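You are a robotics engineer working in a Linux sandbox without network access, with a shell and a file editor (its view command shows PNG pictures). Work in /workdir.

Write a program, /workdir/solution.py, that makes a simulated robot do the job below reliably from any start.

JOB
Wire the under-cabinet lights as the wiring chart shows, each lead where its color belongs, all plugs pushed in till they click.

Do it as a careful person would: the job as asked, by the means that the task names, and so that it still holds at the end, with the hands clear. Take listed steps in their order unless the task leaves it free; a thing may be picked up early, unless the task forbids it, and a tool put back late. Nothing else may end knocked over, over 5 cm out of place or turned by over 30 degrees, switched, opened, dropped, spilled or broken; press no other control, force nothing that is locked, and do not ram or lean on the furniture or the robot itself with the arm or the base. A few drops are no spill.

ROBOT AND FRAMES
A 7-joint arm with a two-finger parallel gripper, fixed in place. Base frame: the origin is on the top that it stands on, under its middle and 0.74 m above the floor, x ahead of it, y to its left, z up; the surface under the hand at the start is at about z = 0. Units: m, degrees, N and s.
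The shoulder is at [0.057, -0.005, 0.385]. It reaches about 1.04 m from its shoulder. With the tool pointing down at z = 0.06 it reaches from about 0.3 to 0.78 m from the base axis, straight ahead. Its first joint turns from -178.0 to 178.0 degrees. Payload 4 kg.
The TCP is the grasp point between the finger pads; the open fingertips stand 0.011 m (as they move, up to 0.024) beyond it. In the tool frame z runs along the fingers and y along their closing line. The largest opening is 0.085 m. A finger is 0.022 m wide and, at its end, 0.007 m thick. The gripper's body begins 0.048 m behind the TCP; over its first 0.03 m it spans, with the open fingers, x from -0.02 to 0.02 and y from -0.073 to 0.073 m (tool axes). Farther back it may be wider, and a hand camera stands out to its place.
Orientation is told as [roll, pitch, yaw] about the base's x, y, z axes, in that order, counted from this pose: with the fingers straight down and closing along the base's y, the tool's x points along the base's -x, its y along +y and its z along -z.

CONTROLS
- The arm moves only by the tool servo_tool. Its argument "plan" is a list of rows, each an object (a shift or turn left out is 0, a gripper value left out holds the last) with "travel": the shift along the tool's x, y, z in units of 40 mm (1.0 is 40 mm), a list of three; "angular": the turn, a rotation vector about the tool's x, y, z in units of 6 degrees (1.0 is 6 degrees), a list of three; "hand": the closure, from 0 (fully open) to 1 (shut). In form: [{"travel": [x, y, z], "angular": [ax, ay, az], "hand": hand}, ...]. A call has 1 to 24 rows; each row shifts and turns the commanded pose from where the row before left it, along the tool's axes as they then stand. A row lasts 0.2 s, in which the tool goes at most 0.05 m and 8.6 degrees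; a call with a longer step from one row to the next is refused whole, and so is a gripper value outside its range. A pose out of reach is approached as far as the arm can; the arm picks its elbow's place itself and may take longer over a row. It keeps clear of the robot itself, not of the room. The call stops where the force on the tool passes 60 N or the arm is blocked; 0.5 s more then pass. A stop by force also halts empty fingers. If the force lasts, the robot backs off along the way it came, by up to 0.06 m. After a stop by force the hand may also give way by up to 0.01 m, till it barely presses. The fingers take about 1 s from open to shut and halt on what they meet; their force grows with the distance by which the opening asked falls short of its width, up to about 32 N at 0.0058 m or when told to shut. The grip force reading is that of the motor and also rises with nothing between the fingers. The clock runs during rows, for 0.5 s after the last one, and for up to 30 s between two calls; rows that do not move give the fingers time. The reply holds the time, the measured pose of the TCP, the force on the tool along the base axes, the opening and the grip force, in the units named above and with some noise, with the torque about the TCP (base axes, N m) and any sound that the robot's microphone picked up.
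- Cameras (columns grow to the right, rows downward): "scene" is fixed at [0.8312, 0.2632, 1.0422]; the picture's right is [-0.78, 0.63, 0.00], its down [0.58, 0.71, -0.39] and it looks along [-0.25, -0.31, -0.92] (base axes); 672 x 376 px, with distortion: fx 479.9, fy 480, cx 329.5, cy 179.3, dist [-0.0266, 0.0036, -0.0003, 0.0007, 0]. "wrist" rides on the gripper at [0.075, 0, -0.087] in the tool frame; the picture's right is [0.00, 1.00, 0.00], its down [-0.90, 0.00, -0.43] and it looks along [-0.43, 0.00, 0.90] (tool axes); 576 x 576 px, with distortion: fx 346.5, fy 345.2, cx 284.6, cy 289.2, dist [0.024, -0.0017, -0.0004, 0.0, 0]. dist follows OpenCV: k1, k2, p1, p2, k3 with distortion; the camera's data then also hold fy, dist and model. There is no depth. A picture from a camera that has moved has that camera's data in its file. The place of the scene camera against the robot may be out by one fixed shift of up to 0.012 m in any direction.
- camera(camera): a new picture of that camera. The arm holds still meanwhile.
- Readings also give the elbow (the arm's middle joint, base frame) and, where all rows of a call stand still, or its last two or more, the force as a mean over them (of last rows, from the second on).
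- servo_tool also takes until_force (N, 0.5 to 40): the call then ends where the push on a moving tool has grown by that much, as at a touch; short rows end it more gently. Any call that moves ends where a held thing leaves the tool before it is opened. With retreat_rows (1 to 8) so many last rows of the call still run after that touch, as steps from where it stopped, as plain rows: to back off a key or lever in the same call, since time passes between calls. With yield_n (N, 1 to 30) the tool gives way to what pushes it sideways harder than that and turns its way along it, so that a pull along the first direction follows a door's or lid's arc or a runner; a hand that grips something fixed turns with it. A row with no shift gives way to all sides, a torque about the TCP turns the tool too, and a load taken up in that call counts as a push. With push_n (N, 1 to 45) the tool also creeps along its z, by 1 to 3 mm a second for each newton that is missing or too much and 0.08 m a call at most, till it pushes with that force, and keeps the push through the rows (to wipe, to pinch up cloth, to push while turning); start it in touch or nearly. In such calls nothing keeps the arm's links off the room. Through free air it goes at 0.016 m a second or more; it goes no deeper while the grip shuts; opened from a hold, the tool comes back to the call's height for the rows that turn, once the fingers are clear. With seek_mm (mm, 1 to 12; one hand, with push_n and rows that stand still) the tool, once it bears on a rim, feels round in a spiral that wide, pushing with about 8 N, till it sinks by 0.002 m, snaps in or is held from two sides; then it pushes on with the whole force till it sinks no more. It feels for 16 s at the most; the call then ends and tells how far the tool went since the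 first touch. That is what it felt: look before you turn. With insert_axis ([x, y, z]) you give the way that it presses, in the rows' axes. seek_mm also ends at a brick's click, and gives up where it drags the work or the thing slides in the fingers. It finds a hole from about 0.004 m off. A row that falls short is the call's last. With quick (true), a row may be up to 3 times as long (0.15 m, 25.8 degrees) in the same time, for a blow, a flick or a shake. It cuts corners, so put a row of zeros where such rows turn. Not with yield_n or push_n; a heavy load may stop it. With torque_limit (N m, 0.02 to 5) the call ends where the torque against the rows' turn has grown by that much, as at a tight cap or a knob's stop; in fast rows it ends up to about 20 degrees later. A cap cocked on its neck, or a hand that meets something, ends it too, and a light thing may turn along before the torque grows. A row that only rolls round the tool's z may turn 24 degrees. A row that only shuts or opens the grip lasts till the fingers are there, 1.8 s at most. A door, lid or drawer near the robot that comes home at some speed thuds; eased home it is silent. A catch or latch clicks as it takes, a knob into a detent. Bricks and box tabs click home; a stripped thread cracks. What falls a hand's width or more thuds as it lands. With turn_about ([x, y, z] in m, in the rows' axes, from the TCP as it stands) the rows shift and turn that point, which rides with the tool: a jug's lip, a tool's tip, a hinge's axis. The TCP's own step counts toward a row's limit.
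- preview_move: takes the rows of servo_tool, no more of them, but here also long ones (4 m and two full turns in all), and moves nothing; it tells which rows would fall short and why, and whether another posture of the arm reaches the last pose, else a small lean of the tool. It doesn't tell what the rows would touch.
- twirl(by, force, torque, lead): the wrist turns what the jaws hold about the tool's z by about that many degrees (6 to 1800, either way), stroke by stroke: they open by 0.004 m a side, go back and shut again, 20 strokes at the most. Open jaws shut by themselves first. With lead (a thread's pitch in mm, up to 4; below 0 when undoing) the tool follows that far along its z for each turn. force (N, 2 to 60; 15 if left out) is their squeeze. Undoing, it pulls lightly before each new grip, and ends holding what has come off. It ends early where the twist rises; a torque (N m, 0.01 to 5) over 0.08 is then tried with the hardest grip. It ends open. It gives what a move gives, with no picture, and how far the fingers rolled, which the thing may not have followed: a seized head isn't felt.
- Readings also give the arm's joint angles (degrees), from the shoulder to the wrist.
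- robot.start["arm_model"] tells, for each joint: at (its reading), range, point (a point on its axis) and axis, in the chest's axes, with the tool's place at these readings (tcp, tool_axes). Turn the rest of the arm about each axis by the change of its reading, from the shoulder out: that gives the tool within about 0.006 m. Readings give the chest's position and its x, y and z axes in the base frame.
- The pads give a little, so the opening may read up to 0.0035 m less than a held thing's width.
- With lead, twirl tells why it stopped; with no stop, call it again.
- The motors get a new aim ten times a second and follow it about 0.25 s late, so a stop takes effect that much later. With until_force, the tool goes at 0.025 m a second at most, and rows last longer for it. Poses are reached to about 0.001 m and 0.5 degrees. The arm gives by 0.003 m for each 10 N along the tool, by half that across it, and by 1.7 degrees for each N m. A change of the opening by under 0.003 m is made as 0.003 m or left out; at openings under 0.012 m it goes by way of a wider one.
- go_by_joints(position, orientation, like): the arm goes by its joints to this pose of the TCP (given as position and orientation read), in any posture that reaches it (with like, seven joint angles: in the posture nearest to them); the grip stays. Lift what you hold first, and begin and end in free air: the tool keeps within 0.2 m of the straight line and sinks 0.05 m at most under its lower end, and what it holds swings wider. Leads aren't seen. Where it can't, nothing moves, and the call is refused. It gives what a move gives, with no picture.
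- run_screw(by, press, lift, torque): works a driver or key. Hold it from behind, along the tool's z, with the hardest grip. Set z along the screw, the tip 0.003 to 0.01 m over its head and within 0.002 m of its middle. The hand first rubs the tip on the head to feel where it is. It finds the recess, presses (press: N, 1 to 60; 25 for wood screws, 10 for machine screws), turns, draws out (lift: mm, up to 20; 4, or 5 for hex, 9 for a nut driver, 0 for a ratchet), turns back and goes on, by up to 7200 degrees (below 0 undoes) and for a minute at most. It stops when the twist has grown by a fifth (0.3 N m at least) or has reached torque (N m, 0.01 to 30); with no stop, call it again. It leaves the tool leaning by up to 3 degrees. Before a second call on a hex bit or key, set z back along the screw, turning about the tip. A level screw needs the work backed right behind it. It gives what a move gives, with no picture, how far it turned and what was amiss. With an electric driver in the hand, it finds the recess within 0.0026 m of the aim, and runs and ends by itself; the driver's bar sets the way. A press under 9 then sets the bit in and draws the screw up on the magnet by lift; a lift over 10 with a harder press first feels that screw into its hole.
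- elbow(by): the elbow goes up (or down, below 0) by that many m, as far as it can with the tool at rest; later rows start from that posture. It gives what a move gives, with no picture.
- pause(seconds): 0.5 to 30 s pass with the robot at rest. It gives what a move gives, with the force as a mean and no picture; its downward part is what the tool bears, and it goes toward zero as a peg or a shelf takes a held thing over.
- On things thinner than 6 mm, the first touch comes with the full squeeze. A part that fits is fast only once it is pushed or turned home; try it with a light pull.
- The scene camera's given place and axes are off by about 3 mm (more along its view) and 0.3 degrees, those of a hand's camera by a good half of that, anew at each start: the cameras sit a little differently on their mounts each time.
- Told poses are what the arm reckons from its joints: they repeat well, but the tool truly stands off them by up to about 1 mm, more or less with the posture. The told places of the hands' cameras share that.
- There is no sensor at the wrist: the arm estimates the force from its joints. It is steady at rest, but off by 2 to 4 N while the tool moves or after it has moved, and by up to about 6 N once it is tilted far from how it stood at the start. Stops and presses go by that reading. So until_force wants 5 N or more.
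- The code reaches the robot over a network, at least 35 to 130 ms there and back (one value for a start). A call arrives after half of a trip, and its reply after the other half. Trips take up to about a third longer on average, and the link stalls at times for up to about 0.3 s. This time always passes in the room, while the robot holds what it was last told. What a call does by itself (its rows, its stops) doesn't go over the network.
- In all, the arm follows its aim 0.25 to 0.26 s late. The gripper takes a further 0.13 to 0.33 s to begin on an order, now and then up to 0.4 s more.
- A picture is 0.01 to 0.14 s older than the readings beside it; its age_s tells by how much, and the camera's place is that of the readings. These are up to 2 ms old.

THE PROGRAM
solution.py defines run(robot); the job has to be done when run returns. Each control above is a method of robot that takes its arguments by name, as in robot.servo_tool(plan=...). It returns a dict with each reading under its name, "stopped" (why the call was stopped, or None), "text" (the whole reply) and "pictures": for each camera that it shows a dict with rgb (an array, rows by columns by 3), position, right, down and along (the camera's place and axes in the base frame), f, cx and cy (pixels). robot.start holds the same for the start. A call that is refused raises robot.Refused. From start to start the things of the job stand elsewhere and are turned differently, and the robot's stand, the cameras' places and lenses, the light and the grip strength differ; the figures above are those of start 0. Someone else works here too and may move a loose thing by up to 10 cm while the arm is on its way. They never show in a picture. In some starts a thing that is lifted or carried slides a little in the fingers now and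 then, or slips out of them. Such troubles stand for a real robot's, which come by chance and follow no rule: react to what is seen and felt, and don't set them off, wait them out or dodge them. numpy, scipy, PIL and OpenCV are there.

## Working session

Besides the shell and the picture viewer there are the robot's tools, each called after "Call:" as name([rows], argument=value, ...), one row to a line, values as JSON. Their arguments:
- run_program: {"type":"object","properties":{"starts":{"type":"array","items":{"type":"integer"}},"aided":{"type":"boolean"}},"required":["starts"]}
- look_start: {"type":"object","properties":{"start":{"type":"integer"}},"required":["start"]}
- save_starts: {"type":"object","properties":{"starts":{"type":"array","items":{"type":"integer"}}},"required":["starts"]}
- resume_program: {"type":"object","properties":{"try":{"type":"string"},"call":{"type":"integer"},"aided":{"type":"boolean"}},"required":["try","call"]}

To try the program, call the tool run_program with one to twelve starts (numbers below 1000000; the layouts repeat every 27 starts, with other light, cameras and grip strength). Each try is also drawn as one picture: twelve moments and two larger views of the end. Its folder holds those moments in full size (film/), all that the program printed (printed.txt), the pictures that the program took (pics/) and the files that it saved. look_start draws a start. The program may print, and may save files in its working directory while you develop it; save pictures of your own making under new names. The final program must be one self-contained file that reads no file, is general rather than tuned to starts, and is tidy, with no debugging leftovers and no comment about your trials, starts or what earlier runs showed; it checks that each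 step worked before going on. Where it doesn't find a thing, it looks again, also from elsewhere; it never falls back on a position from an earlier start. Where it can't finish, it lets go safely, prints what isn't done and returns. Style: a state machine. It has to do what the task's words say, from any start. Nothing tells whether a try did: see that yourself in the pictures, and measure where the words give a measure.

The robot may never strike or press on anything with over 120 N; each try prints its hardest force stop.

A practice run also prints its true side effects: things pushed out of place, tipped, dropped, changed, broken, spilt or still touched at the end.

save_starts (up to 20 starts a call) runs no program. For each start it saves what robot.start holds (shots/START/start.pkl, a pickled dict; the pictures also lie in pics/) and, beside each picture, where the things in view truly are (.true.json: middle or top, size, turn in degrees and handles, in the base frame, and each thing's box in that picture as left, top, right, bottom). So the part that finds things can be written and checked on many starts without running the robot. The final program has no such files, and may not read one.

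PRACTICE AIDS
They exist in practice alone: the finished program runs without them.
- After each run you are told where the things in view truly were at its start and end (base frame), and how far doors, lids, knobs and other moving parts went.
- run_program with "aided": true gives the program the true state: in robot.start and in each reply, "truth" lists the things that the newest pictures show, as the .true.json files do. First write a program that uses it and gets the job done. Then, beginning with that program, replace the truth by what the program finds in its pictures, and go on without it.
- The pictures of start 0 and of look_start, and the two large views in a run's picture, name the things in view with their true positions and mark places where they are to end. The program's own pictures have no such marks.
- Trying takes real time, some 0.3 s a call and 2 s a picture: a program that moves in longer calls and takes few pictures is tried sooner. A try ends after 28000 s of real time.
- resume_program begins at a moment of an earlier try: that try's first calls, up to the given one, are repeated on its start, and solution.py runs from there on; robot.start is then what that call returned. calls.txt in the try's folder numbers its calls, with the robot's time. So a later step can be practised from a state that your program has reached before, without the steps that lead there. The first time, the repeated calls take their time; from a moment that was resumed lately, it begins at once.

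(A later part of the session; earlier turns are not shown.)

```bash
        board = self.board
        looks = [self.look_down(u, 0.11, 0.46, 20.0) for u in self.from_near_end((-0.19, 0.19))]
        self.board, score = refine_board(looks, (board.x, board.y, board.yaw))
        return self.calibrate if score > 0.7 else self.find_board

    def calibrate(self):
        """Measures the board's pose and the camera's seat on the sockets' holes."""
        arm, board, pictures = self.arm, self.board, []
        for u, swing, slant, distance in self.from_near_end(HOLE_VIEWS):
            pose = arm.viewpoint(board.to_base([u, 0, SOCKET_Z]), distance, board.inward_yaw + swing, slant, 8.0)
            pictures.append(self.look(pose).picture)
        for reach in (0.008, 0.014, 0.020):
            fitted, mount, _ = fit_sockets(pictures, board, np.zeros(6), reach)
            fitted, mount, agreeing = fit_sockets(pictures, fitted, mount, 0.003)
            if len(agreeing) >= 14 and len(set(agreeing)) >= 8:
                self.board, self.mount = fitted, mount
                return self.take_survey
        return self.find_board

    # -------- choosing a plug

    def take_survey(self):
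        places = WIDE_SURVEY if self.wide else SURVEY
        looks = [self.look_down(u, n, 0.45, 15.0) for u, n in self.from_near_end(places)]
        self.survey = Survey(looks, self.board, self.seated)
        return self.choose

    def choose(self):
        """Picks the loose end of a lead that is half plugged in, else the first end of the next."""
        board, survey = self.board, self.survey
        due = [link for link in CHART if not set(link[1:]) <= set(self.seated)]
        live = [link for link in due if max(self.tries[socket] for socket in link[1:]) < self.MOST_TRIES]
        begun = [link for link in live if set(link[1:]) & set(self.seated)]
        if not live:
            return self.check
        ends = []
        for colour in {link[0] for link in begun or live}:
            anchors = [s for link in due if link[0] == colour for s in link[1:] if s in self.seated]
            ends += survey.ends(colour, anchors, self.unmoved)
        options = []
        for (colour, first, second), end in itertools.product(begun or live, ends):
            if begun and end.anchor in (first, second):
                socket = second if end.anchor == first else first
                options.append((0.0, end, socket, (180.0 if socket == second else -180.0) - end.bend))
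            elif not begun and end.anchor is None and end.plug.colour == colour:
                socket = second if (end.plug.centre - end.course[-1]) @ board.along > 0 else first
                others = [other.plug.centre for other in ends if other is not end]
                cost = self.first_end_cost(end, socket, loop_course(board, first, second), others)
                options.append((cost, end, socket, wrap(board.inward_yaw - end.plug.yaw)))
        _, end, socket, sweep = min(options, key=lambda option: option[0], default=(None,) * 4)
        if not self.wide and (end is None or end.plug.score == 0.0):
            self.wide = True
            return self.take_survey
        if end is None:
            return self.check
        self.end, self.socket, self.sweep, self.wide = end, socket, sweep, False
        self.tries[socket] += 1
        if not begun:
            self.unmoved = [other.plug.centre for other in ends]
        awkward = abs(start_winding(self.arm, board, socket, end.plug.centre, sweep)) > 178.0
        doubtful = end.anchor and not end.sure
        if (end.plug.score == 0.0 or self.arm.strain(end.plug.centre) > 0.17
                or (awkward or doubtful) and self.tows[socket] < 3):
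            return self.tow
        return self.inspect

    def first_end_cost(self, end, socket, loop, others):
        """Leads near the board go first, by an end that is easy to take and near its socket."""
        board, plug = self.board, end.plug
        grasp = plan_grasp(self.arm, board, [self.survey.nearest(plug.centre)], plug, socket)
        way = board.socket(socket) - plug.centre
        covered = sum(np.linalg.norm(loop - other, axis=1).min() < 0.025 for other in others
                      if np.linalg.norm(other - end.course[-1]) > 0.03)
        return (8.0 * min(board.to_local(end.course[[0, -1]])[:, 1]) + (0.2 * grasp.cost if grasp else 0.8)
                + 1.5 * abs(way @ board.along) + 2.5 * max(0.0, -way @ plug.axis)
                + 0.3 * covered + 1.0 * (not end.sure) + 0.2 * self.tries[socket])

    def inspect(self):
        """Measures the chosen plug from close by and plans the grasp."""
        arm, board, plug = self.arm, self.board, self.end.plug
        side = plug.axes[:, 1] * np.sign(plug.axes[:, 1] @ board.out)
        above = arm.viewpoint(plug.centre, 0.19, plug.yaw, 15.0, 10.5)
        aside = arm.within_reach(above[0] + 0.085 * side, above[1], plug.centre)
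        looks = [self.look(aside, RELEASE_OPENING), self.look(above)]
        plug = locate_plug(looks, board, plug)
        if plug is None:
            return self.take_survey if self.tries[self.socket] % 2 else self.tow
        self.end.plug = plug
        self.grasp = plan_grasp(arm, board, looks, plug, self.socket)
        return self.take if self.grasp else self.tow

    # -------- moving a lead out of a bad place

    def tow(self):
        """Pulls a plug by its cable to where it lies free and within easy reach."""
        arm, end = self.arm, self.end
        self.tows[self.socket] += 1
        self.unmoved = []
        grasp = self.grasp = plan_cable_grasp(arm, self.survey, end)
        if grasp is None:
            return self.take_survey
        position, axes = grasp.pose
        pivot = position + FINGER_REACH * axes[:, 2]
        along = Trace.STEP * np.linalg.norm(end.course - pivot, axis=1).argmin()
        winding = arm.winding_at(position, axes)
        spins = [spin for spin in (-60, -30, 0, 30, 60)
                 if spin == 0 or grasp.opening and along < 0.06 and abs(winding + spin) < 160]
        shift, spin = plan_spot(arm, self.survey, end, self.socket, self.sweep, pivot, along, spins)
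        arm.travel((position + 0.02 * UP, axes), grasp.opening)
        arm.feel(-0.024 * UP, 6.0)
        if lowest(arm.pose, grasp.opening) - self.board.z < 0.009:
            if grasp.opening:
                self.pull_cable(pivot, shift, spin)
            else:
                arm.shift(-0.002 * UP)
                arm.shift(shift * min(1.0, 0.06 / np.linalg.norm(shift)), step=0.006)
        arm.shift(0.05 * UP)
        return self.take_survey

    def pull_cable(self, pivot, shift, spin):
        arm = self.arm
        arm.shift(0.0007 * UP)
        arm.grip(0.0)
        if 0.0015 < arm.opening < 0.010:
            position, axes = arm.aim
            goal, goal_axes = pivot + shift + turn("z", spin) @ (position - pivot), turn("z", spin) @ axes
            goal, goal_axes = arm.within_reach(goal, attitude(swing_and_twist(goal_axes)[1]), pivot + shift)
            goal = goal + UP * (self.board.z + 0.005 - lowest((goal, goal_axes), PINCH_OPENING))
            arm.move((position + 0.004 * UP, axes), (position + 0.3 * shift + 0.012 * UP, axes),
                     (goal + 0.008 * UP, goal_axes), (goal, goal_axes), step=0.012)
        arm.grip(PINCH_OPENING)

    def put_down(self):
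        """Lays the held plug on a free spot, to take it afresh."""
        arm, board = self.arm, self.board
        end = End(self.hold.plug(self.end.plug.colour, arm.aim), self.end.course, self.end.anchor)
        shift, _ = plan_spot(arm, self.survey, end, self.socket, 0.0, end.plug.centre, 0.0, (0,))
        position, axes = arm.aim
        arm.move((position + 0.02 * board.out, axes), (position + shift, axes), step=0.015)
        arm.feel(UP * (board.z + 0.003 - lowest(arm.aim, RELEASE_OPENING)), 6.0)
        self.let_go(RELEASE_OPENING)
        return self.take_survey

    # -------- plugging in

    def take(self):
        """Grips the plug, and checks that it is the plug that the fingers hold."""
        arm, (position, axes) = self.arm, self.grasp.pose
        arm.move((position - 0.05 * axes[:, 2], axes), (position - 0.018 * axes[:, 2], axes),
                 opening=self.grasp.opening)
        arm.feel(0.018 * axes[:, 2], 8.0)
        self.hold, self.pushes = Hold.of(self.end.plug, arm.pose), 0
        if self.hold.depth > -0.001:
            arm.grip(0.0)
            if self.holds_plug():
                self.hold = Hold.of(self.end.plug, arm.pose)
                return self.carry
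        self.let_go(self.grasp.opening)
        return self.take_survey if self.tries[self.socket] % 2 else self.tow

    def carry(self):
        """Brings the plug before its socket."""
        arm, board = self.arm, self.board
        seated, _ = seating_pose(arm, board, self.socket, self.hold)
        position, axes = seated or self.hold.pose(board.socket(self.socket) + 0.02 * board.out, board.inward_yaw)
        start, start_axes = arm.aim
        before = position + 0.03 * board.out
        toward = self.seated[self.end.anchor].tail if self.end.anchor else self.end.course[20]
        lifted = start + 0.05 * UP + 0.015 * unit((toward - start) * [1, 1, 0])
        lifted += board.out * max(0.0, 0.05 - board.to_local(lifted)[1])
        arm.move((lifted, start_axes), (before + 0.015 * board.out + 0.03 * UP, axes), (before, axes),
                 winding=arm.winding_at(position, axes), step=0.02)
        return self.align

    def align(self):
        """Looks how the plug sits in the fingers now, and aims its pin at the hole."""
        arm, board, colour = self.arm, self.board, self.end.plug.colour
        if not self.holds_plug():
            self.let_go(RELEASE_OPENING)
            return self.take_survey
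        expected = self.hold.plug(colour, arm.pose)
        seen = self.seen = fit_plug([self.look()], expected, (0.0015, 0.0007, 0.004, 3.0, 6.0), held=True)
        self.slip = (seen.place(patch((23,), (0,))) - expected.place(patch((23,), (0,))))[0] @ expected.axes
        if np.linalg.norm(self.slip) > 0.002:
            self.hold = Hold.of(seen, arm.pose)
        seated, _ = seating_pose(arm, board, self.socket, self.hold)
        if seen.score < 0.5 or seated is None or self.hold.depth < -0.003:
            return self.put_down
        arm.move((seated[0] + (PIN_LENGTHS[colour] + 0.005) * board.out, seated[1]), step=0.004)
        return self.insert

    def insert(self):
        """Pushes the plug in until it clicks; the second time it feels for the hole."""
        arm, board, colour = self.arm, self.board, self.end.plug.colour
        arm.heard, self.pushes = "", self.pushes + 1
        ready = arm.aim
        if self.pushes > 1:
            arm.feel(-0.015 * board.out, 6.0)
            arm.servo([STILL] * 2, push_n=20.0, seek_mm=5.0, insert_axis=(-board.out @ arm.aim[1]).tolist())
            arm.aim = arm.pose
        if "snap" not in arm.heard:
            arm.feel(-(PIN_LENGTHS[colour] + 0.03) * board.out, 25.0 if self.pushes == 1 else 32.0)
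        if "snap" in arm.heard:
            self.seated[self.socket] = self.home(self.socket, colour)
            self.let_go(RELEASE_OPENING)
            return self.take_survey
        arm.shift(board.out * ((ready[0] - arm.aim[0]) @ board.out + 0.012), step=0.005)
        return self.align if self.pushes < 2 else self.put_down

    # -------- ending

    def check(self):
        """Looks at every plug in its socket; one that has come out is due again."""
        board = self.board
        looks = [self.look_down(u, 0.04, 0.24, 12.0) for u in self.from_near_end(CHECK_VIEWS)]
        out = []
        self.report = []
        for socket, plug in self.seated.items():
            look = min(looks, key=lambda look: np.linalg.norm(plug.centre - look.origin))
            seen = fit_plug([look], plug, (0.004, 0.001, 0.0005, 3.0, 1.0))
            self.report.append((round(seen.score, 2), round((seen.centre - plug.centre) @ board.out * 1000, 1)))
        return self.finish

    def recover(self):
        """After a blocked move: lets go, lifts the hand and looks afresh."""
        arm = self.arm
        arm.aim = arm.pose
        arm.grip(RELEASE_OPENING)
        self.hold = None
        arm.shift(0.08 * UP)
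        return self.take_survey if self.survey else self.find_board

    def finish(self):
        arm = self.arm
        arm.aim = arm.pose
        arm.grip(RELEASE_OPENING)
        if arm.aim[0][2] < 0.25:
            arm.shift(UP * (0.25 - arm.aim[0][2]))


def run(robot):
    Wiring(robot).run()
EOF
python - <<'EOF'
s=open('/workdir/src/a_head.py').read()
s=s.replace("# Views of the holes:",'''SEARCH_BEARINGS = (0, 0, 45, 90, -45, -90)          # where the hand looks for the board
SURVEY = ((-0.20, 0.14), (0.19, 0.14))              # u, n under the camera
WIDE_SURVEY = ((-0.36, 0.14), (-0.15, 0.28), (0.0, 0.12), (0.15, 0.28), (0.33, 0.14))
CHECK_VIEWS = (-0.24, -0.08, 0.12, 0.32)
# Views of the holes:''')
s=s.replace("from dataclasses import dataclass, field","from collections import Counter\nfrom dataclasses import dataclass").replace("least_squares, minimize","least_squares").replace("from scipy.spatial import cKDTree\n","")
open('/workdir/src/a_head.py','w').write(s)
s=open('/workdir/tmp/dev.py').read()
a=s.index('def _desc'); b=s.index('_STATES=[]')
s=s[:a]+'''def _desc(w):
    o=''
    if w.end is not None:
        p=w.end.plug; o+=f' {p.colour} {np.round(w.board.to_local(p.centre)*1000,1)} yaw {wrap(p.yaw-w.board.yaw):.0f} rise {np.degrees(np.arcsin(p.axis[2])):.0f} sc {p.score*100:.0f} -> {w.socket}'
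    return o
def _plain(v):
    if isinstance(v,dict): return {k:_plain(x) for k,x in v.items()}
    if hasattr(v,'__dataclass_fields__'): return {k:_plain(x) for k,x in vars(v).items() if k!='room'}
    return v
def _wrap(name):
    f=getattr(Wiring,name)
    def g(self):
        t=time.process_time(); log('>',name)
        try: r=f(self)
        except (Blocked,self.robot.Refused) as e: log('!',name,repr(e)[:200]); raise
        o=''
        if name=='calibrate': o=f'{np.round(self.mount*1000,1)}'
        if name in('choose','inspect'): o=_desc(self)
        if name=='choose' and self.end: o+=f' sweep {self.sweep:.0f} sure {self.end.sure}'
        if name in('inspect','tow') and self.grasp: o+=f' cost {self.grasp.cost:.2f} op {self.grasp.opening*1000:.0f} low {lowest(self.grasp.pose,self.grasp.opening)*1000:.1f} at {np.round(self.board.to_local(self.grasp.pose[0])[:2]*1000)}'
        if name in('take','align') and self.hold: o=f'{np.round(self.hold.centre*1000,1)} {self.hold.lean:.1f} op {self.arm.opening*1000:.1f}'
        if name=='align' and hasattr(self,'slip'): o+=f' slip {np.round(self.slip*1000,1)} sc {self.seen.score*100:.0f}'
        if name=='check': o=str([(float(a),float(b)) for a,b in getattr(self,'report',[])])
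        nxt=getattr(r,'__name__',None); _FLOW.append(name+'>'+str(nxt))
        log('<',name,o,'=>',nxt,f'cpu {time.process_time()-t:.1f}')
        _STATES.append((name,self.robot.n,len(_PICS),pickle.dumps({k:_plain(v) for k,v in vars(self).items() if k in('board','mount','seated','end','socket','hold','grasp','sweep','unmoved','seen')})))
        return r
    g.__name__=name; setattr(Wiring,name,g)
_FLOW=[]
'''+s[b:]
s=s.replace("check recover","check finish recover")
s=s.replace("""w.arm.reading['t'])""","""w.arm.reading['t'],'mishaps',w.mishaps,{k:v for k,v in Counter(_FLOW).items() if k not in 'find_board>calibrate calibrate>take_survey take_survey>choose choose>inspect inspect>take take>carry carry>align align>insert insert>take_survey choose>check check>finish finish>None tow>take_survey'.split()})""")
open('/workdir/tmp/dev.py','w').write(s)
EOF
cat > tmp/v5.py <<'EOF'
exec(open('/workdir/tmp/lib.py').read())
for s in ALL:
    D=data(s); B=D['B']; t=time.time()
    S0=pickle.load(open(f'shots/{s}/start.pkl','rb'))
    b,sc=search_board(View(S0['pictures']['scene']))
    b2,sc2=refine_board([View(p) for p in D['over']],(b.x,b.y,b.yaw))
    for reach in (0.008,0.014,0.02):
        f,m,_=fit_sockets(D['holes'],b2,np.zeros(6),reach); f,m,ag=fit_sockets(D['holes'],f,m,0.003)
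        if len(ag)>=14: break
    print(s,round(sc,2),round(sc2,2),np.round(f.to_local([b2.x,b2.y,0])[:2]*1000),round(b2.yaw-f.yaw,1),reach,len(ag),len(set(ag)),end=' | ')
    S=Survey([Look(p,m,f) for p in D['survey']],f,{})
    t=time.time(); print([[int(e.sure) for e in S.ends(c,[],[])] for c in PIN_LENGTHS],round(time.time()-t,1))
EOF
python tmp/v5.py; ./build.sh
```

```text
1 0.93 0.93 [1. 2.] 0.5 0.008 19 10 | [[1, 1], [1, 1], [1, 1], [1, 1, 1, 1, 1, 1]] 4.5
2 0.93 0.91 [3. 1.] 0.4 0.008 23 11 | [[1, 1], [1, 1], [1, 1], [1, 1, 1, 1, 0]] 4.1
5 0.94 0.9 [3. 3.] 0.1 0.008 23 11 | [[1, 1], [1, 1], [1, 1], [1, 1, 1, 1, 1, 1]] 4.5
7 0.95 0.93 [0. 2.] 0.3 0.008 23 11 | [[1, 1], [1, 1], [1, 1], [1, 1, 1, 1, 0]] 4.0
10 0.92 0.88 [2. 9.] -1.5 0.008 23 11 | [[1, 1], [1, 1], [1, 1], [1, 1, 1, 1, 0]] 3.9
12 0.93 0.91 [ 3. -2.] 0.3 0.008 23 12 | [[1, 1], [1, 1], [1, 1], [1, 1, 1, 1, 1, 1]] 4.5
14 0.95 0.91 [3. 5.] 1.3 0.008 22 11 | [[1, 1], [1, 1], [1, 1], [1, 1, 1, 1, 1, 1]] 4.2
16 0.89 0.91 [0. 8.] -0.6 0.008 23 11 | [[1, 1], [1, 1], [1, 1], [1, 1, 1, 1, 0]] 3.9
18 0.9 0.93 [ 0. 11.] -1.3 0.008 23 11 | [[1, 1], [1, 1], [1, 1], [1, 1, 1, 1, 0]] 3.7
21 0.95 0.91 [2. 2.] -0.1 0.008 23 11 | [[1, 1], [1, 1], [1, 1], [1, 1, 1, 1, 1, 1]] 4.5
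24 0.91 0.91 [-1. -0.] 0.2 0.008 22 11 | [[1, 1], [1, 1], [1, 1], [1, 1, 1, 1, 0]] 3.9
25 0.95 0.91 [ 0. 10.] -0.7 0.008 23 11 | [[1, 1], [1, 1], [1, 1], [1, 1, 1, 1, 1, 1]] 4.5
26 0.89 0.88 [ 3. 16.] -2.1 0.02 22 11 | [[1, 1], [1, 1], [1, 1], [1, 1, 1, 1, 0, 0]] 4.2
```

```bash
cd /workdir && ls && wc -l src/*.py tmp/dev.py && cat build.sh && cat src/a_head.py src/b_view.py src/c_board.py
```

```text
build.sh
data
pics
runs
shots
solution.py
src
start0
tmp
  108 src/a_head.py
   47 src/b_view.py
  150 src/c_board.py
  359 src/d_leads.py
  183 src/e_arm.py
  175 src/f_plan.py
  320 src/g_job.py
   58 tmp/dev.py
 1400 total
#!/bin/bash
cd /workdir
cat src/[a-g]_*.py > solution.py
if [ "$1" != final ]; then cat tmp/dev.py $1 >> solution.py; fi
python -c "import ast;ast.parse(open('/workdir/solution.py').read())"
"""Wires the under-cabinet lights as the chart shows.

Black: driver OUT to dimmer IN.  Blue: sensor OUT to dimmer SENSOR.
Red: dimmer OUT to splitter IN.  Yellow: splitter 1, 2, 3 to puck 1, 2, 3.

The board frame has its origin on the table under the socket of puck 1, u along
the row of sockets toward puck 3, n out of the sockets and z up.  Lengths are in
metres and angles in degrees unless a name says otherwise.
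"""
import functools
import itertools
from collections import Counter
from dataclasses import dataclass

import cv2
import numpy as np
from scipy import ndimage
from scipy.optimize import least_squares
from scipy.spatial.transform import Rotation

# The kit: each socket's place along the board, and the chart's connections.
SOCKETS = {
    "driver OUT": -0.295, "sensor OUT": -0.225, "dimmer IN": -0.160,
    "dimmer SENSOR": -0.120, "dimmer OUT": -0.080, "puck 1": 0.0,
    "splitter IN": 0.080, "splitter 1": 0.120, "splitter 2": 0.160,
    "splitter 3": 0.200, "puck 2": 0.280, "puck 3": 0.380,
}
CHART = (
    ("black", "driver OUT", "dimmer IN"),
    ("blue", "sensor OUT", "dimmer SENSOR"),
    ("red", "dimmer OUT", "splitter IN"),
    ("yellow", "puck 1", "splitter 1"),
    ("yellow", "splitter 2", "puck 2"),
    ("yellow", "splitter 3", "puck 3"),
)
SOCKET_Z = 0.032
# Tops of the units: u from, u to, n from, n to, height, lightness, warmth.
UNIT_TOPS = (
    (-0.380, -0.270, -0.060, 0.0, 0.057, -1.0, 0.0),
    (-0.245, -0.205, -0.048, 0.0, 0.051, -0.3, -0.5),
    (-0.180, -0.060, -0.065, 0.0, 0.054, -0.2, 0.0),
    (-0.020, 0.020, -0.070, -0.028, 0.046, 0.4, 0.03),
    (0.060, 0.220, -0.045, 0.0, 0.054, 0.4, 0.03),
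    (0.260, 0.300, -0.070, -0.028, 0.046, 0.4, 0.03),
    (0.360, 0.400, -0.070, -0.028, 0.046, 0.4, 0.03),
)
BOARD_U, BOARD_N, BOARD_Z = (-0.400, 0.440), (-0.100, 0.005), 0.018
# What the hand must keep off: u from, u to, n from, n to, z from, z to.
SOLIDS = np.array([(*BOARD_U, *BOARD_N, -1.0, BOARD_Z)]
                  + [(*top[:4], 0.0, top[4]) for top in UNIT_TOPS]
                  + [(u - 0.013, u + 0.013, -0.028, 0.0, 0.0, 0.046)
                     for name, u in SOCKETS.items() if "puck" in name])
WORK_U, WORK_N = (-0.62, 0.56), (-0.03, 0.44)       # where leads are looked for

SEARCH_BEARINGS = (0, 0, 45, 90, -45, -90)          # where the hand looks for the board
SURVEY = ((-0.20, 0.14), (0.19, 0.14))              # u, n under the camera
WIDE_SURVEY = ((-0.36, 0.14), (-0.15, 0.28), (0.0, 0.12), (0.15, 0.28), (0.33, 0.14))
CHECK_VIEWS = (-0.24, -0.08, 0.12, 0.32)
# Views of the holes: u, yaw against the board, slant, distance.
HOLE_VIEWS = ((-0.17, 25, 40, 0.20), (-0.12, -25, 30, 0.20), (0.06, 0, 45, 0.19),
              (0.16, 30, 35, 0.20), (0.29, -25, 40, 0.22))

# The leads.  Their colours are multiples of the table's own colour.
TINTS = {"yellow": (1.30, 1.23, 0.47), "red": (1.01, 0.41, 0.46), "blue": (0.34, 0.61, 1.29)}
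TINT_RANGES = {"yellow": (0.25, 0.85), "red": (0.15, 0.75), "blue": (0.30, 0.70)}
BODY_LENGTH, BODY_WIDTH = 0.026, 0.013
BOOT_LENGTH = 0.010
PIN_LENGTHS = {"black": 0.010, "blue": 0.014, "red": 0.010, "yellow": 0.010}
CABLE_LENGTH, CABLE_WIDTH = 0.297, 0.0042

# The hand, in its own axes.
FULL_OPENING = 0.085
CAMERA_SEAT = np.array([0.075, 0.0, -0.087])
CAMERA_TILT = 25.5
CLEAR_ROWS = 318                      # the hand camera's rows that the fingers never cover
FINGER_REACH = 0.0238                 # from the TCP to the tips of nearly shut fingers
# A finger's outline: distance from its tip, half its width, its thickness.
FINGER_PROFILE = np.array([(0.0, 0.011, 0.007), (0.008, 0.011, 0.011), (0.033, 0.011, 0.012),
                           (0.040, 0.020, 0.018), (0.044, 0.015, 0.030), (0.051, 0.015, 0.033),
                           (0.089, 0.020, 0.063)])
PINCH_OPENING, RELEASE_OPENING = 0.016, 0.024
WRIST_REACH = (0.27, 0.705)           # from the shoulder to the wrist, clear of the elbow's ends
STILL = {"travel": [0.0, 0.0, 0.0]}
UP = np.array([0.0, 0.0, 1.0])
DOWNWARD = np.diag([-1.0, 1.0, -1.0])


def unit(v):
    return v / np.linalg.norm(v, axis=-1, keepdims=True)


def wrap(angle):
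    return (angle + 180.0) % 360.0 - 180.0


def heading(v):
    return float(np.degrees(np.arctan2(v[1], v[0])))


def direction(yaw, rise=0.0):
    a, b = np.radians(yaw), np.radians(rise)
    return np.array([np.cos(a) * np.cos(b), np.sin(a) * np.cos(b), np.sin(b)])


def turn(axis, angle):
    return Rotation.from_euler(axis, angle, degrees=True).as_matrix()


# ---------------------------------------------------------------- pictures

class View:
    """A picture with its camera.  `mount` corrects the camera's seat: shift, turn."""

    def __init__(self, picture, mount=np.zeros(6)):
        self.picture = picture
        self.rgb = picture["rgb"]
        told = np.array([picture["right"], picture["down"], picture["along"]], float)
        self.origin = np.asarray(picture["position"], float) + mount[:3] @ told
        self.axes = Rotation.from_rotvec(mount[3:]).as_matrix() @ told
        self.focal = np.array([picture["f"], picture.get("fy", picture["f"])])
        self.middle = np.array([picture["cx"], picture["cy"]])
        self.dist = np.array(picture.get("dist", np.zeros(5)), float)

    def project(self, points):
        """Pixels of points; those that cannot be in the picture land far outside."""
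        c = (np.asarray(points) - self.origin) @ self.axes.T
        depth = np.maximum(c[..., 2], 1e-3)
        x, y = c[..., 0] / depth, c[..., 1] / depth
        k1, k2, p1, p2 = self.dist[:4]
        r2 = x * x + y * y
        gain = 1 + r2 * (k1 + k2 * r2)
        flat = np.stack([x * gain + 2 * p1 * x * y + p2 * (r2 + 2 * x * x),
                         y * gain + p1 * (r2 + 2 * y * y) + 2 * p2 * x * y], -1)
        return np.where((r2 < 3)[..., None], flat * self.focal + self.middle, -1e3)

    def rays(self, pixels):
        matrix = np.array([[self.focal[0], 0, self.middle[0]],
                           [0, self.focal[1], self.middle[1]], [0, 0, 1]])
        flat = cv2.undistortPoints(np.asarray(pixels, float).reshape(-1, 1, 2), matrix, self.dist)
        return unit(np.c_[flat[:, 0], np.ones(len(flat))] @ self.axes)

    def on_level(self, pixels, z):
        rays = self.rays(pixels)
        return self.origin + rays * ((z - self.origin[2]) / np.minimum(rays[:, 2], -1e-3))[:, None]

    def sample(self, image, points, outside=0.0):
        """Values of `image` where the points appear."""
        pixels = self.project(points).astype(np.float32)
        flat = pixels.reshape(-1, 2)
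        padded = np.resize(flat, (-(-len(flat) // 1024), 1024, 2))
        values = cv2.remap(image, padded, None, cv2.INTER_LINEAR, borderValue=(outside,) * 4)
        values = values.reshape((-1,) + image.shape[2:])[:len(flat)]
        return values.reshape(pixels.shape[:-1] + image.shape[2:])


# ---------------------------------------------------------------- the board

@dataclass
class Board:
    x: float
    y: float
    yaw: float
    z: float = 0.0

    @property
    def along(self):
        return direction(self.yaw)

    @property
    def out(self):
        return direction(self.yaw - 90.0)

    @property
    def inward_yaw(self):
        return wrap(self.yaw + 90.0)

    def to_base(self, local):
        return np.asarray(local) @ np.array([self.along, self.out, UP]) + [self.x, self.y, self.z]

    def to_local(self, point):
        return (np.asarray(point) - [self.x, self.y, self.z]) @ np.array([self.along, self.out, UP]).T

    def socket(self, name):
        return self.to_base([SOCKETS[name], 0.0, SOCKET_Z])


def board_pattern(step):
    """Points on the units and the wood round them, with the lightness and warmth due there."""
    points, looks = [], []
    for u0, u1, n0, n1, z, lightness, warmth in UNIT_TOPS:
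        for u in np.linspace(u0 + 0.003, u1 - 0.003, int((u1 - u0) / step) + 2):
            for n in np.linspace(n0 + 0.003, n1 - 0.003, int((n1 - n0) / step) + 2):
                points.append((u, n, z))
                looks.append((lightness, warmth))
    wood = [(u, n, 0.0) for u in np.arange(-0.39, 0.43, 2 * step) for n in (0.025, 0.07, 0.12)]
    wood += [(u, -0.004, BOARD_Z) for u in (-0.045, 0.04, 0.24, 0.32, 0.34, 0.415) for _ in range(3)]
    return np.array(points + wood), np.array(looks + [(0.0, 0.22)] * len(wood))


def tone(view):
    """Lightness and warmth of each pixel."""
    rgb = cv2.GaussianBlur(view.rgb.astype(np.float32), (0, 0), 1.0) + 12.0
    return np.dstack([np.log(rgb.mean(2) / 160.0),
                      (rgb[..., 0] - rgb[..., 2]) / (rgb[..., 0] + rgb[..., 2])])


def board_scores(views, tones, poses, pattern):
    """How well each pose (x, y, yaw) explains the views, 1 at best."""
    points, looks = pattern
    c, s = np.cos(np.radians(poses[:, 2:])), np.sin(np.radians(poses[:, 2:]))
    placed = np.stack([poses[:, :1] + points[:, 0] * c + points[:, 1] * s,
                       poses[:, 1:2] + points[:, 0] * s - points[:, 1] * c,
                       points[:, 2] + 0 * c], -1)
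    seen = np.concatenate([v.sample(t, placed, np.nan) for v, t in zip(views, tones)], 1)
    due = np.tile(looks, (len(views), 1))
    valid = np.isfinite(seen)
    count = np.maximum(valid.sum(1, keepdims=True), 1)
    seen, due = np.where(valid, seen, 0.0), due * valid
    seen = (seen - seen.sum(1, keepdims=True) / count) * valid
    due = (due - due.sum(1, keepdims=True) / count) * valid
    match = (seen * due).sum(1) / np.sqrt((seen ** 2).sum(1) * (due ** 2).sum(1) + 0.05)
    return match.mean(1) * np.minimum(1.0, count[:, 0, 0] / (0.6 * len(points)))


def refine_board(views, pose):
    tones, pattern = [tone(v) for v in views], board_pattern(0.008)
    steps = np.array(list(itertools.product((-1, 0, 1), repeat=3)))
    pose = np.array(pose, float)
    for size in (0.012, 0.012, 0.006, 0.006, 0.003, 0.003, 0.0015, 0.0015):
        poses = pose + steps * [size, size, size * 120]
        scores = board_scores(views, tones, poses, pattern)
        pose = poses[scores.argmax()]
    return Board(*pose), float(scores.max())


def search_board(view):
    """The best pose of the board in one view, tried round everything blue."""
    shades = tone(view)
    rows, columns = np.nonzero(shades[..., 1] < -0.15)
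    if len(rows) == 0:
        return None, 0.0
    spots = view.on_level(np.c_[columns, rows], UNIT_TOPS[1][4])[:, :2]
    spots = np.unique(np.round(spots[np.hypot(*spots.T) < 1.1] / 0.02), axis=0) * 0.02
    if len(spots) == 0:
        return None, 0.0
    pattern, found = board_pattern(0.03), []
    for yaw in np.arange(0.0, 360.0, 3.0):
        shift = Board(0.0, 0.0, yaw).to_base([SOCKETS["sensor OUT"], -0.025, 0.0])[:2]
        poses = np.c_[spots - shift, np.full(len(spots), yaw)]
        scores = board_scores([view], [shades], poses, pattern)
        found.append((scores.max(), tuple(poses[scores.argmax()])))
    return max((refine_board([view], pose) for _, pose in sorted(found)[-4:]), key=lambda f: f[1])


def find_hole(view, board, name, reach):
    """Pixel of a socket's dark hole within `reach` of where it is expected, or None."""
    step = 0.0004
    span = np.arange(-reach - 0.007, reach + 0.007, step)
    across, up = np.meshgrid(span, span)
    face = board.socket(name) + across[..., None] * board.along + up[..., None] * UP
    pixels = view.project(face)
    if pixels.min() < 0 or pixels[..., 0].max() > view.rgb.shape[1] or pixels[..., 1].max() > CLEAR_ROWS:
        return None
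    patch = np.log(view.sample(view.rgb.max(2).astype(np.float32), face) + 10.0)
    radius = 0.0018 if "sensor" in name.lower() else 0.0028
    gap = np.hypot(*np.mgrid[-16:17, -16:17]) * step
    core, ring = gap < 0.8 * radius, (gap > radius + 0.0012) & (gap < 0.0064)
    inner = cv2.filter2D(patch, -1, core / core.sum())
    around = cv2.filter2D(patch, -1, ring / ring.sum())
    spread = np.sqrt(np.maximum(cv2.filter2D(patch ** 2, -1, ring / ring.sum()) - around ** 2, 0))
    contrast = (around - inner - 1.5 * spread)[16:-16, 16:-16]
    if contrast.max() < 0.2:
        return None
    row, column = np.array(np.unravel_index(contrast.argmax(), contrast.shape)) + 16
    near = np.hypot(across - span[column], up - span[row]) < radius + 0.0012
    dark = np.clip(np.exp(around[row, column]) * 0.85 - np.exp(patch), 0, None) * near
    return view.project((face * dark[..., None]).sum((0, 1)) / dark.sum())


def fit_sockets(pictures, board, mount, reach):
    """Fits the board's pose and the camera's seat to the holes seen.  Also gives the holes that agree."""
    seen = []
    for index, picture in enumerate(pictures):
        for name in SOCKETS:
            pixel = find_hole(View(picture, mount), board, name, reach)
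            if pixel is not None:
                seen.append((index, name, pixel))
    if len(seen) < 4:
        return board, mount, []

    def misses(x):
        trial, views = Board(*x[:4]), [View(p, x[4:]) for p in pictures]
        return np.array([views[i].project(trial.socket(name)) - pixel for i, name, pixel in seen])

    def residuals(x):
        return np.r_[misses(x).ravel() / 0.5, x[3] / 0.001, x[4:7] / 0.002, x[7:] / 0.003]

    x = np.r_[board.x, board.y, board.yaw, board.z, mount]
    for softness in (8.0, 1.5):
        x = least_squares(residuals, x, loss="cauchy", f_scale=softness,
                          x_scale=[0.001, 0.001, 0.1] + [0.001] * 7).x
    agreeing = [name for (_, name, _), miss in zip(seen, misses(x)) if np.hypot(*miss) < 2.0]
    return Board(*x[:4]), x[4:], agreeing
```

```bash
cd /workdir && cat src/d_leads.py
```

```text
# ---------------------------------------------------------------- the leads

class Look(View):
    """A hand camera picture, with how much of each pixel each lead colour covers."""

    def __init__(self, picture, mount, board):
        super().__init__(picture, mount)
        rgb = cv2.GaussianBlur(self.rgb.astype(np.float32), (0, 0), 0.7) + 1.0
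        rows, columns = np.mgrid[4:CLEAR_ROWS:8, 4:rgb.shape[1]:8].reshape(2, -1)
        u, n, _ = board.to_local(self.on_level(np.c_[columns, rows], board.z)).T
        table = (n > 0.015) & (u > BOARD_U[0] - 0.1) & (u < BOARD_U[1])
        shown = rgb[rows, columns]
        tint = rgb / np.median(shown[table] if table.sum() > 50 else shown, 0)
        light = tint.mean(2)
        chroma = tint / light[..., None] - 1.0
        self.cover = {}
        for colour, due in TINTS.items():
            due = np.float32(due) / np.float32(due).mean() - 1.0
            share = chroma @ due / (due @ due)
            astray = np.linalg.norm(chroma - share[..., None] * due, axis=2) / np.linalg.norm(due)
            low, high = TINT_RANGES[colour]
            self.cover[colour] = np.clip((share - 0.7 * astray - low) / (high - low), 0, 1)
        coloured = cv2.dilate(np.clip(2 * sum(self.cover.values()), 0, 1), np.ones((3, 3)))
        groove = 1.0 - light / cv2.morphologyEx(light, cv2.MORPH_CLOSE, np.ones((7, 7)))
        cool = np.clip((chroma[..., 2] - chroma[..., 0] - 0.07) / 0.22 + 2.0 * groove, 0, 1)
        dark = np.clip((0.95 - cv2.morphologyEx(light, cv2.MORPH_OPEN, np.ones((5, 5)))) / 0.3, 0, 1)
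        self.cover["black"] = dark * cool * (1 - coloured)
        self.clutter = np.clip(sum(self.cover.values()), 0, 1)

    def read(self, image, points):
        """Like `sample`, but unknown (nan) outside the picture and where the fingers may be."""
        return self.sample(image[:CLEAR_ROWS], points, np.nan)


@dataclass
class Plug:
    colour: str
    centre: np.ndarray
    axis: np.ndarray                  # toward the pin
    score: float = 1.0

    @property
    def yaw(self):
        return heading(self.axis)

    @property
    def axes(self):
        side = unit(np.cross(UP, self.axis))
        return np.array([self.axis, side, np.cross(self.axis, side)]).T

    @property
    def tail(self):
        return self.centre - (BODY_LENGTH / 2 + BOOT_LENGTH) * self.axis

    def place(self, points):
        return self.centre + points @ self.axes.T


def rod(*sections):
    """Points on round sections (place along the axis, radius) of a part of the plug."""
    return np.array([(x, r * np.cos(a), r * np.sin(a))
                     for x, r in sections for a in np.arange(12) * np.pi / 6])


def patch(xs, ys):
    return np.array([(x, y, 0.0) for x in xs for y in ys]) / 1000.0


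BODY = np.array([np.multiply(signs, [0.0105, 0.004, 0.004] + 0.0025 * unit(np.array(way, float)))
                 for signs in itertools.product((-1, 1), repeat=3)
                 for way in itertools.product((0, 1), repeat=3) if any(way)])
BOOT = rod((-BODY_LENGTH / 2, 0.0042), (-BODY_LENGTH / 2 - BOOT_LENGTH, 0.003))
PIN = rod((BODY_LENGTH / 2, 0.0033), (BODY_LENGTH / 2 + 0.015, 0.0033))
CORD = rod((-BODY_LENGTH / 2 - BOOT_LENGTH + 0.002, 0.004), (-BODY_LENGTH / 2 - BOOT_LENGTH - 0.012, 0.009))
FINGER_GAP = patch((-35, 35), (-5.8, 5.8))
# A plug from above: patches round its centre, and how much its colour there speaks for it.
PLUG_SIGNS = (
    (patch(range(-10, 11, 4), (-4.5, 0, 4.5)), 1.0),
    (patch(range(-10, 11, 4), (-11, 11)), -0.7),
    (patch((17, 20), (-5, 5)), -0.3),
    (patch((27, 30, 33), (-2, 0, 2)), -0.3),
    (patch((-16, -20, -24, -28), (-1, 1)), 0.4),
    (patch((-19, -23), (-8, 8)), -0.3),
)


def table_grid(board, step, z):
    u, n = np.meshgrid(np.arange(*WORK_U, step), np.arange(*WORK_N, step))
    return board.to_base(np.dstack([u, n, np.full(u.shape, z)]))


def find_plugs(look, board, colour):
    """The plugs of one colour in a picture, taken to lie on the table."""
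    grid = table_grid(board, 0.002, 0.008)
    thick = cv2.blur(np.nan_to_num(look.read(look.cover[colour], grid)), (5, 5))
    u, n, _ = np.moveaxis(board.to_local(grid), -1, 0)
    thick[(n < BOARD_N[1]) & (u > BOARD_U[0]) & (u < BOARD_U[1])] = 0.0
    spots = grid[thick > 0.68][:6000]
    yaws = np.arange(0.0, 360.0, 7.5)
    scores = np.zeros((len(spots), len(yaws)))
    for index, yaw in enumerate(yaws if len(spots) else ()):
        for points, weight in PLUG_SIGNS:
            seen = look.read(look.cover[colour], spots[:, None] + points @ turn("z", yaw).T)
            scores[:, index] += weight * np.nan_to_num(seen, nan=float(weight < 0)).mean(1)
    plugs = []
    while scores.size and scores.max() > 0.85:
        spot, index = np.unravel_index(scores.argmax(), scores.shape)
        plugs.append(Plug(colour, spots[spot], direction(yaws[index]), scores.max()))
        along, across, _ = ((spots - spots[spot]) @ plugs[-1].axes).T
        scores[(np.abs(along) < 0.026) & (np.abs(across) < 0.010)] = 0.0
    return plugs


def outside(pixels, corners):
    """How far pixels lie outside the convex outline round the corners."""
    hull = corners[cv2.convexHull(corners.astype(np.float32), returnPoints=False)[:, 0]]
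    edges = np.roll(hull, -1, 0) - hull
    normals = unit(np.c_[edges[:, 1], -edges[:, 0]])
    return (pixels @ normals.T - (hull * normals).sum(1)).max(1)


def silhouette(look, plug, pixels):
    return np.minimum(*(outside(pixels, look.project(plug.place(part))) for part in (BODY, BOOT)))


def fit_plug(looks, plug, spread, held=False):
    """Fits a plug's outline to the pictures.  Its score is how well they then agree.

    `spread` is how far it may be from where it is taken to be: along, across and
    up, then in yaw and in pitch.  A `held` plug is also seen between the fingers.
    """
    axes, spread = plug.axes, np.array(spread)

    def moved(x):
        shift, (yaw, pitch) = x[:3] * spread[:3], x[3:5] * spread[3:]
        return Plug(plug.colour, plug.centre + axes @ shift, axes @ direction(yaw, pitch))

    def misses(x):
        return np.concatenate([
            weight * (np.clip(0.5 - (silhouette(look, moved(x), pixels) - x[5]) / blur, 0, 1) - seen)
            for look, pixels, seen, weight, blur in bands])

    x = np.zeros(6)
    for band, softness in ((0.007, 0.006), (0.004, 0.002), (0.003, 0.0)):
        bands, now = [], moved(x)
        for look in looks:
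            scale = look.focal[0] / np.linalg.norm(now.centre - look.origin)
            reach = np.arange(-int(0.032 * scale), int(0.032 * scale) + 1)
            pixels = np.round(look.project(now.centre)) + np.dstack(np.meshgrid(reach, reach)).reshape(-1, 2)
            keep = pixels[:, 1] < CLEAR_ROWS
            if held:
                keep |= outside(pixels, look.project(plug.place(FINGER_GAP))) < 0
            keep &= ((pixels >= 0) & (pixels < look.rgb.shape[1::-1])).all(1)
            keep &= np.abs(silhouette(look, now, pixels)) < band * scale
            for part in (PIN, CORD):
                keep &= outside(pixels, look.project(now.place(part))) > 0
            columns, rows = pixels[keep].astype(int).T
            seen = look.cover[plug.colour][rows, columns]
            weight = 1.0 - np.clip(look.clutter[rows, columns] - seen, 0, 1) * (plug.colour != "black")
            bands.append((look, pixels[keep], seen, weight, max(3.0, softness * scale)))
        if min(len(b[1]) for b in bands) < 50:
            return Plug(plug.colour, plug.centre, plug.axis, 0.0)
        x = least_squares(lambda x: np.r_[misses(x), x], x, loss="soft_l1", f_scale=0.4,
                          diff_step=1e-3, max_nfev=15, ftol=1e-4).x
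    fitted = moved(x)
    fitted.score = 1.0 - 2.0 * np.abs(misses(x)).mean()
    return fitted


def locate_plug(looks, board, expected):
    """A loose plug's pose from two close looks, or None if it is not where it was expected.

    It is taken to lie flat on the table unless it plainly lies higher.
    """
    normals, offsets, axes = [], [], []
    for look in looks:
        near = [plug for plug in find_plugs(look, board, expected.colour)
                if np.linalg.norm(plug.centre - expected.centre) < 0.025 and plug.axis @ expected.axis > 0.8]
        seen = min(near, key=lambda plug: np.linalg.norm(plug.centre - expected.centre), default=expected)
        sight = unit(seen.centre - look.origin)
        normals.append(np.eye(3) - np.outer(sight, sight))
        offsets.append(normals[-1] @ look.origin)
        axes.append(seen.axis)
    centre = np.linalg.solve(sum(normals), sum(offsets))
    centre[2] = np.clip(centre[2], board.z + BODY_WIDTH / 2, SOCKET_Z)
    plug = fit_plug(looks, Plug(expected.colour, centre, unit(sum(axes))), (0.006, 0.006, 0.006, 15.0, 8.0))
    if plug.centre[2] - board.z < BODY_WIDTH / 2 + 0.002:
        flat = Plug(plug.colour, np.r_[plug.centre[:2], board.z + BODY_WIDTH / 2], direction(plug.yaw))
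        plug = fit_plug(looks, flat, (0.003, 0.003, 0.00002, 8.0, 0.1))
    return plug if plug.score > 0.62 else None


class Trace:
    """The smooth ways along which a cable of the plug's colour may run on from it."""

    STEP = 0.005
    BENDS = np.array([-28.0, -18.0, -10.0, -4.0, 0.0, 4.0, 10.0, 18.0, 28.0])

    def __init__(self, blank, start, yaw):
        points, yaws, costs = np.array([start[:2]]), np.array([yaw]), np.zeros(1)
        self.steps = []
        for _ in range(int(1.15 * CABLE_LENGTH / self.STEP)):
            parents = np.repeat(np.arange(len(yaws)), len(self.BENDS))
            yaws = (yaws[:, None] + self.BENDS).ravel()
            points = points[parents] + self.STEP * np.c_[np.cos(np.radians(yaws)), np.sin(np.radians(yaws))]
            costs = (costs[:, None] + (self.BENDS / 16.0) ** 2).ravel() + 2.0 * blank(points)
            order = np.argsort(costs)
            cells = np.c_[points / 0.0012, yaws % 360.0 / 4.0][order].astype(np.int64) @ [1 << 40, 1 << 20, 1]
            keep = order[np.sort(np.unique(cells, return_index=True)[1])[:2500]]
            points, yaws, costs = points[keep], yaws[keep], costs[keep]
            self.steps.append((points, yaws, costs, parents[keep]))

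    def course(self, step, index):
        course = []
        for points, _, _, parents in self.steps[step::-1]:
            course.append(np.r_[points[index], CABLE_WIDTH / 2])
            index = parents[index]
        return np.array(course[::-1])

    def open_ended(self):
        """The cost and the course of the best way, wherever it ends."""
        step = int(0.85 * CABLE_LENGTH / self.STEP)
        return self.steps[step][2][0], self.course(step, 0)

    def reaching(self, end, yaw):
        """The cost and the course of the best way that arrives at `end` heading along `yaw`."""
        best = []
        for step, (points, yaws, costs, _) in enumerate(self.steps):
            total = (costs + np.sum((points - end[:2]) ** 2, 1) / 0.004 ** 2 + (wrap(yaws - yaw) / 25.0) ** 2
                     + (((step + 1) * self.STEP - CABLE_LENGTH) / 0.008) ** 2)
            best.append((total.min(), step, total.argmin()))
        cost, step, index = min(best)
        return cost, self.course(step, index)


def pairings(ends):
    """Every way of joining some of the ends in pairs."""
    if len(ends) < 2:
        yield ()
        return
    yield from pairings(ends[1:])
    for other in ends[1:]:
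        for rest in pairings([end for end in ends[1:] if end != other]):
            yield ((ends[0], other),) + rest


@dataclass
class End:
    """A loose plug, the course of its cable from it on, and the socket that its lead hangs from."""
    plug: Plug
    course: np.ndarray
    anchor: str = None
    sure: bool = True
    room: np.ndarray = None           # a map of the distance to the other leads

    @property
    def bend(self):
        """How far the cable turns in all on its way to the plug."""
        steps = np.vstack([-np.diff(self.course, axis=0)[::-1], self.plug.axis])
        return float(wrap(np.diff(np.degrees(np.arctan2(steps[:, 1], steps[:, 0])))).sum())


class Survey:
    """What some pictures from above show of the leads.  `seated` holds the plugs in their sockets."""

    UNPAIRED = 75.0                       # the cost of an end whose partner is not seen

    def __init__(self, looks, board, seated):
        self.looks, self.board, self.seated = looks, board, seated
        grid = table_grid(board, 0.001, 0.003)
        self.clutter = self.merged(grid, lambda look: look.clutter)
        self.blanks = {}
        for colour in PIN_LENGTHS:
            ink = np.maximum(self.merged(grid, lambda look: look.cover[colour]), 0.6 * self.clutter)
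            self.blanks[colour] = np.clip(1.0 - cv2.GaussianBlur(ink, (0, 0), 1.0) / 0.85, 0, 1)

    def merged(self, grid, layer):
        return np.max([np.nan_to_num(look.read(layer(look), grid)) for look in self.looks], 0)

    def cells(self, points):
        u, n, _ = np.moveaxis(self.board.to_local(points), -1, 0)
        return np.array([n - WORK_N[0], u - WORK_U[0]]) / 0.001

    def nearest(self, point):
        """The look that shows a point best."""
        return min(self.looks, key=lambda look: np.linalg.norm((point - look.origin)[:2])
                   + np.isnan(look.read(look.clutter, point)))

    def apparent(self, point):
        """Where on the table a point seems to be."""
        look = self.nearest(point)
        return look.on_level(look.project(point), self.board.z + 0.003)[0]

    def loose_plugs(self, colour):
        seen = []
        for look in self.looks:
            homes = [look.on_level(look.project(plug.centre), 0.008)[0]
                     for plug in self.seated.values() if plug.colour == colour]
            seen += [(0.5 * np.linalg.norm((plug.centre - look.origin)[:2]) - plug.score, plug, look)
                     for plug in find_plugs(look, self.board, colour)
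                     if all(np.linalg.norm(plug.centre - home) > 0.014 for home in homes)]
        plugs = []
        for _, plug, look in sorted(seen, key=lambda s: s[0]):
            plug = fit_plug([look], plug, (0.004, 0.004, 0.0002, 15.0, 0.5))
            if plug.score > 0.5 and all(np.linalg.norm(plug.centre - p.centre) > 0.011 for p in plugs):
                plugs.append(plug)
        return plugs[:8]

    def trace(self, plug):
        """Follows a plug's cable; another lead that hides it counts for little."""
        def blank(points):
            cells = self.cells(np.c_[points, np.zeros(len(points))])
            return ndimage.map_coordinates(self.blanks[plug.colour], cells, order=1, cval=1.0)

        return Trace(blank, self.apparent(plug.tail), plug.yaw + 180.0)

    def ends(self, colour, anchors, unmoved):
        """The loose ends of one colour, paired with each other and with the `anchors`.

        A plug that still lies at one of the `unmoved` places is less likely an anchor's.
        """
        plugs = [self.seated[socket] for socket in anchors] + self.loose_plugs(colour)
        traces = [self.trace(plug) for plug in plugs]
        indices = list(range(len(plugs)))
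        costs, courses = {}, {}
        for i, j in itertools.combinations(indices, 2):
            cost, courses[i, j] = traces[i].reaching(self.apparent(plugs[j].tail), plugs[j].yaw)
            still = i < len(anchors) and any(np.linalg.norm(plugs[j].centre - p) < 0.003 for p in unmoved)
            costs[i, j] = cost + 25.0 * still + 1e3 * (j < len(anchors)) - 2 * self.UNPAIRED
        ranked = sorted((sum(costs[pair] for pair in pairs), pairs) for pairs in pairings(indices))
        least, pairs = ranked[0]
        ends = []
        for i, j in pairs:
            if i < len(anchors):
                rival = next(total for total, others in ranked if (i, j) not in others)
                ends.append(End(plugs[j], courses[i, j][::-1], anchors[i], rival > least + 12.0))
            else:
                ends += [End(plugs[j], courses[i, j][::-1]), End(plugs[i], courses[i, j])]
        for i in set(indices).difference(*pairs):
            cost, course = traces[i].open_ended()
            if i < len(anchors):
                axis = unit(course[-1] - course[-4])
                hidden = Plug(colour, course[-1] + 0.06 * axis, axis, 0.0)
                ends.append(End(hidden, course[::-1], anchors[i], False))
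            elif cost < self.UNPAIRED:
                ends.append(End(plugs[i], course, None, False))
        return ends

    def room(self, end, points):
        """How far points lie from all leads but this one."""
        if end.room is None:
            free = np.uint8(self.clutter < 0.6)
            body = end.plug.place(patch((-20, 12), (0,)))
            for line, width in ((body, 24), (end.course, 9)):
                cv2.polylines(free, [self.cells(line)[::-1].T.astype(np.int32)], False, 1, width)
            end.room = 0.001 * cv2.distanceTransform(free, cv2.DIST_L2, 3)
        return ndimage.map_coordinates(end.room, self.cells(points), order=1)
```

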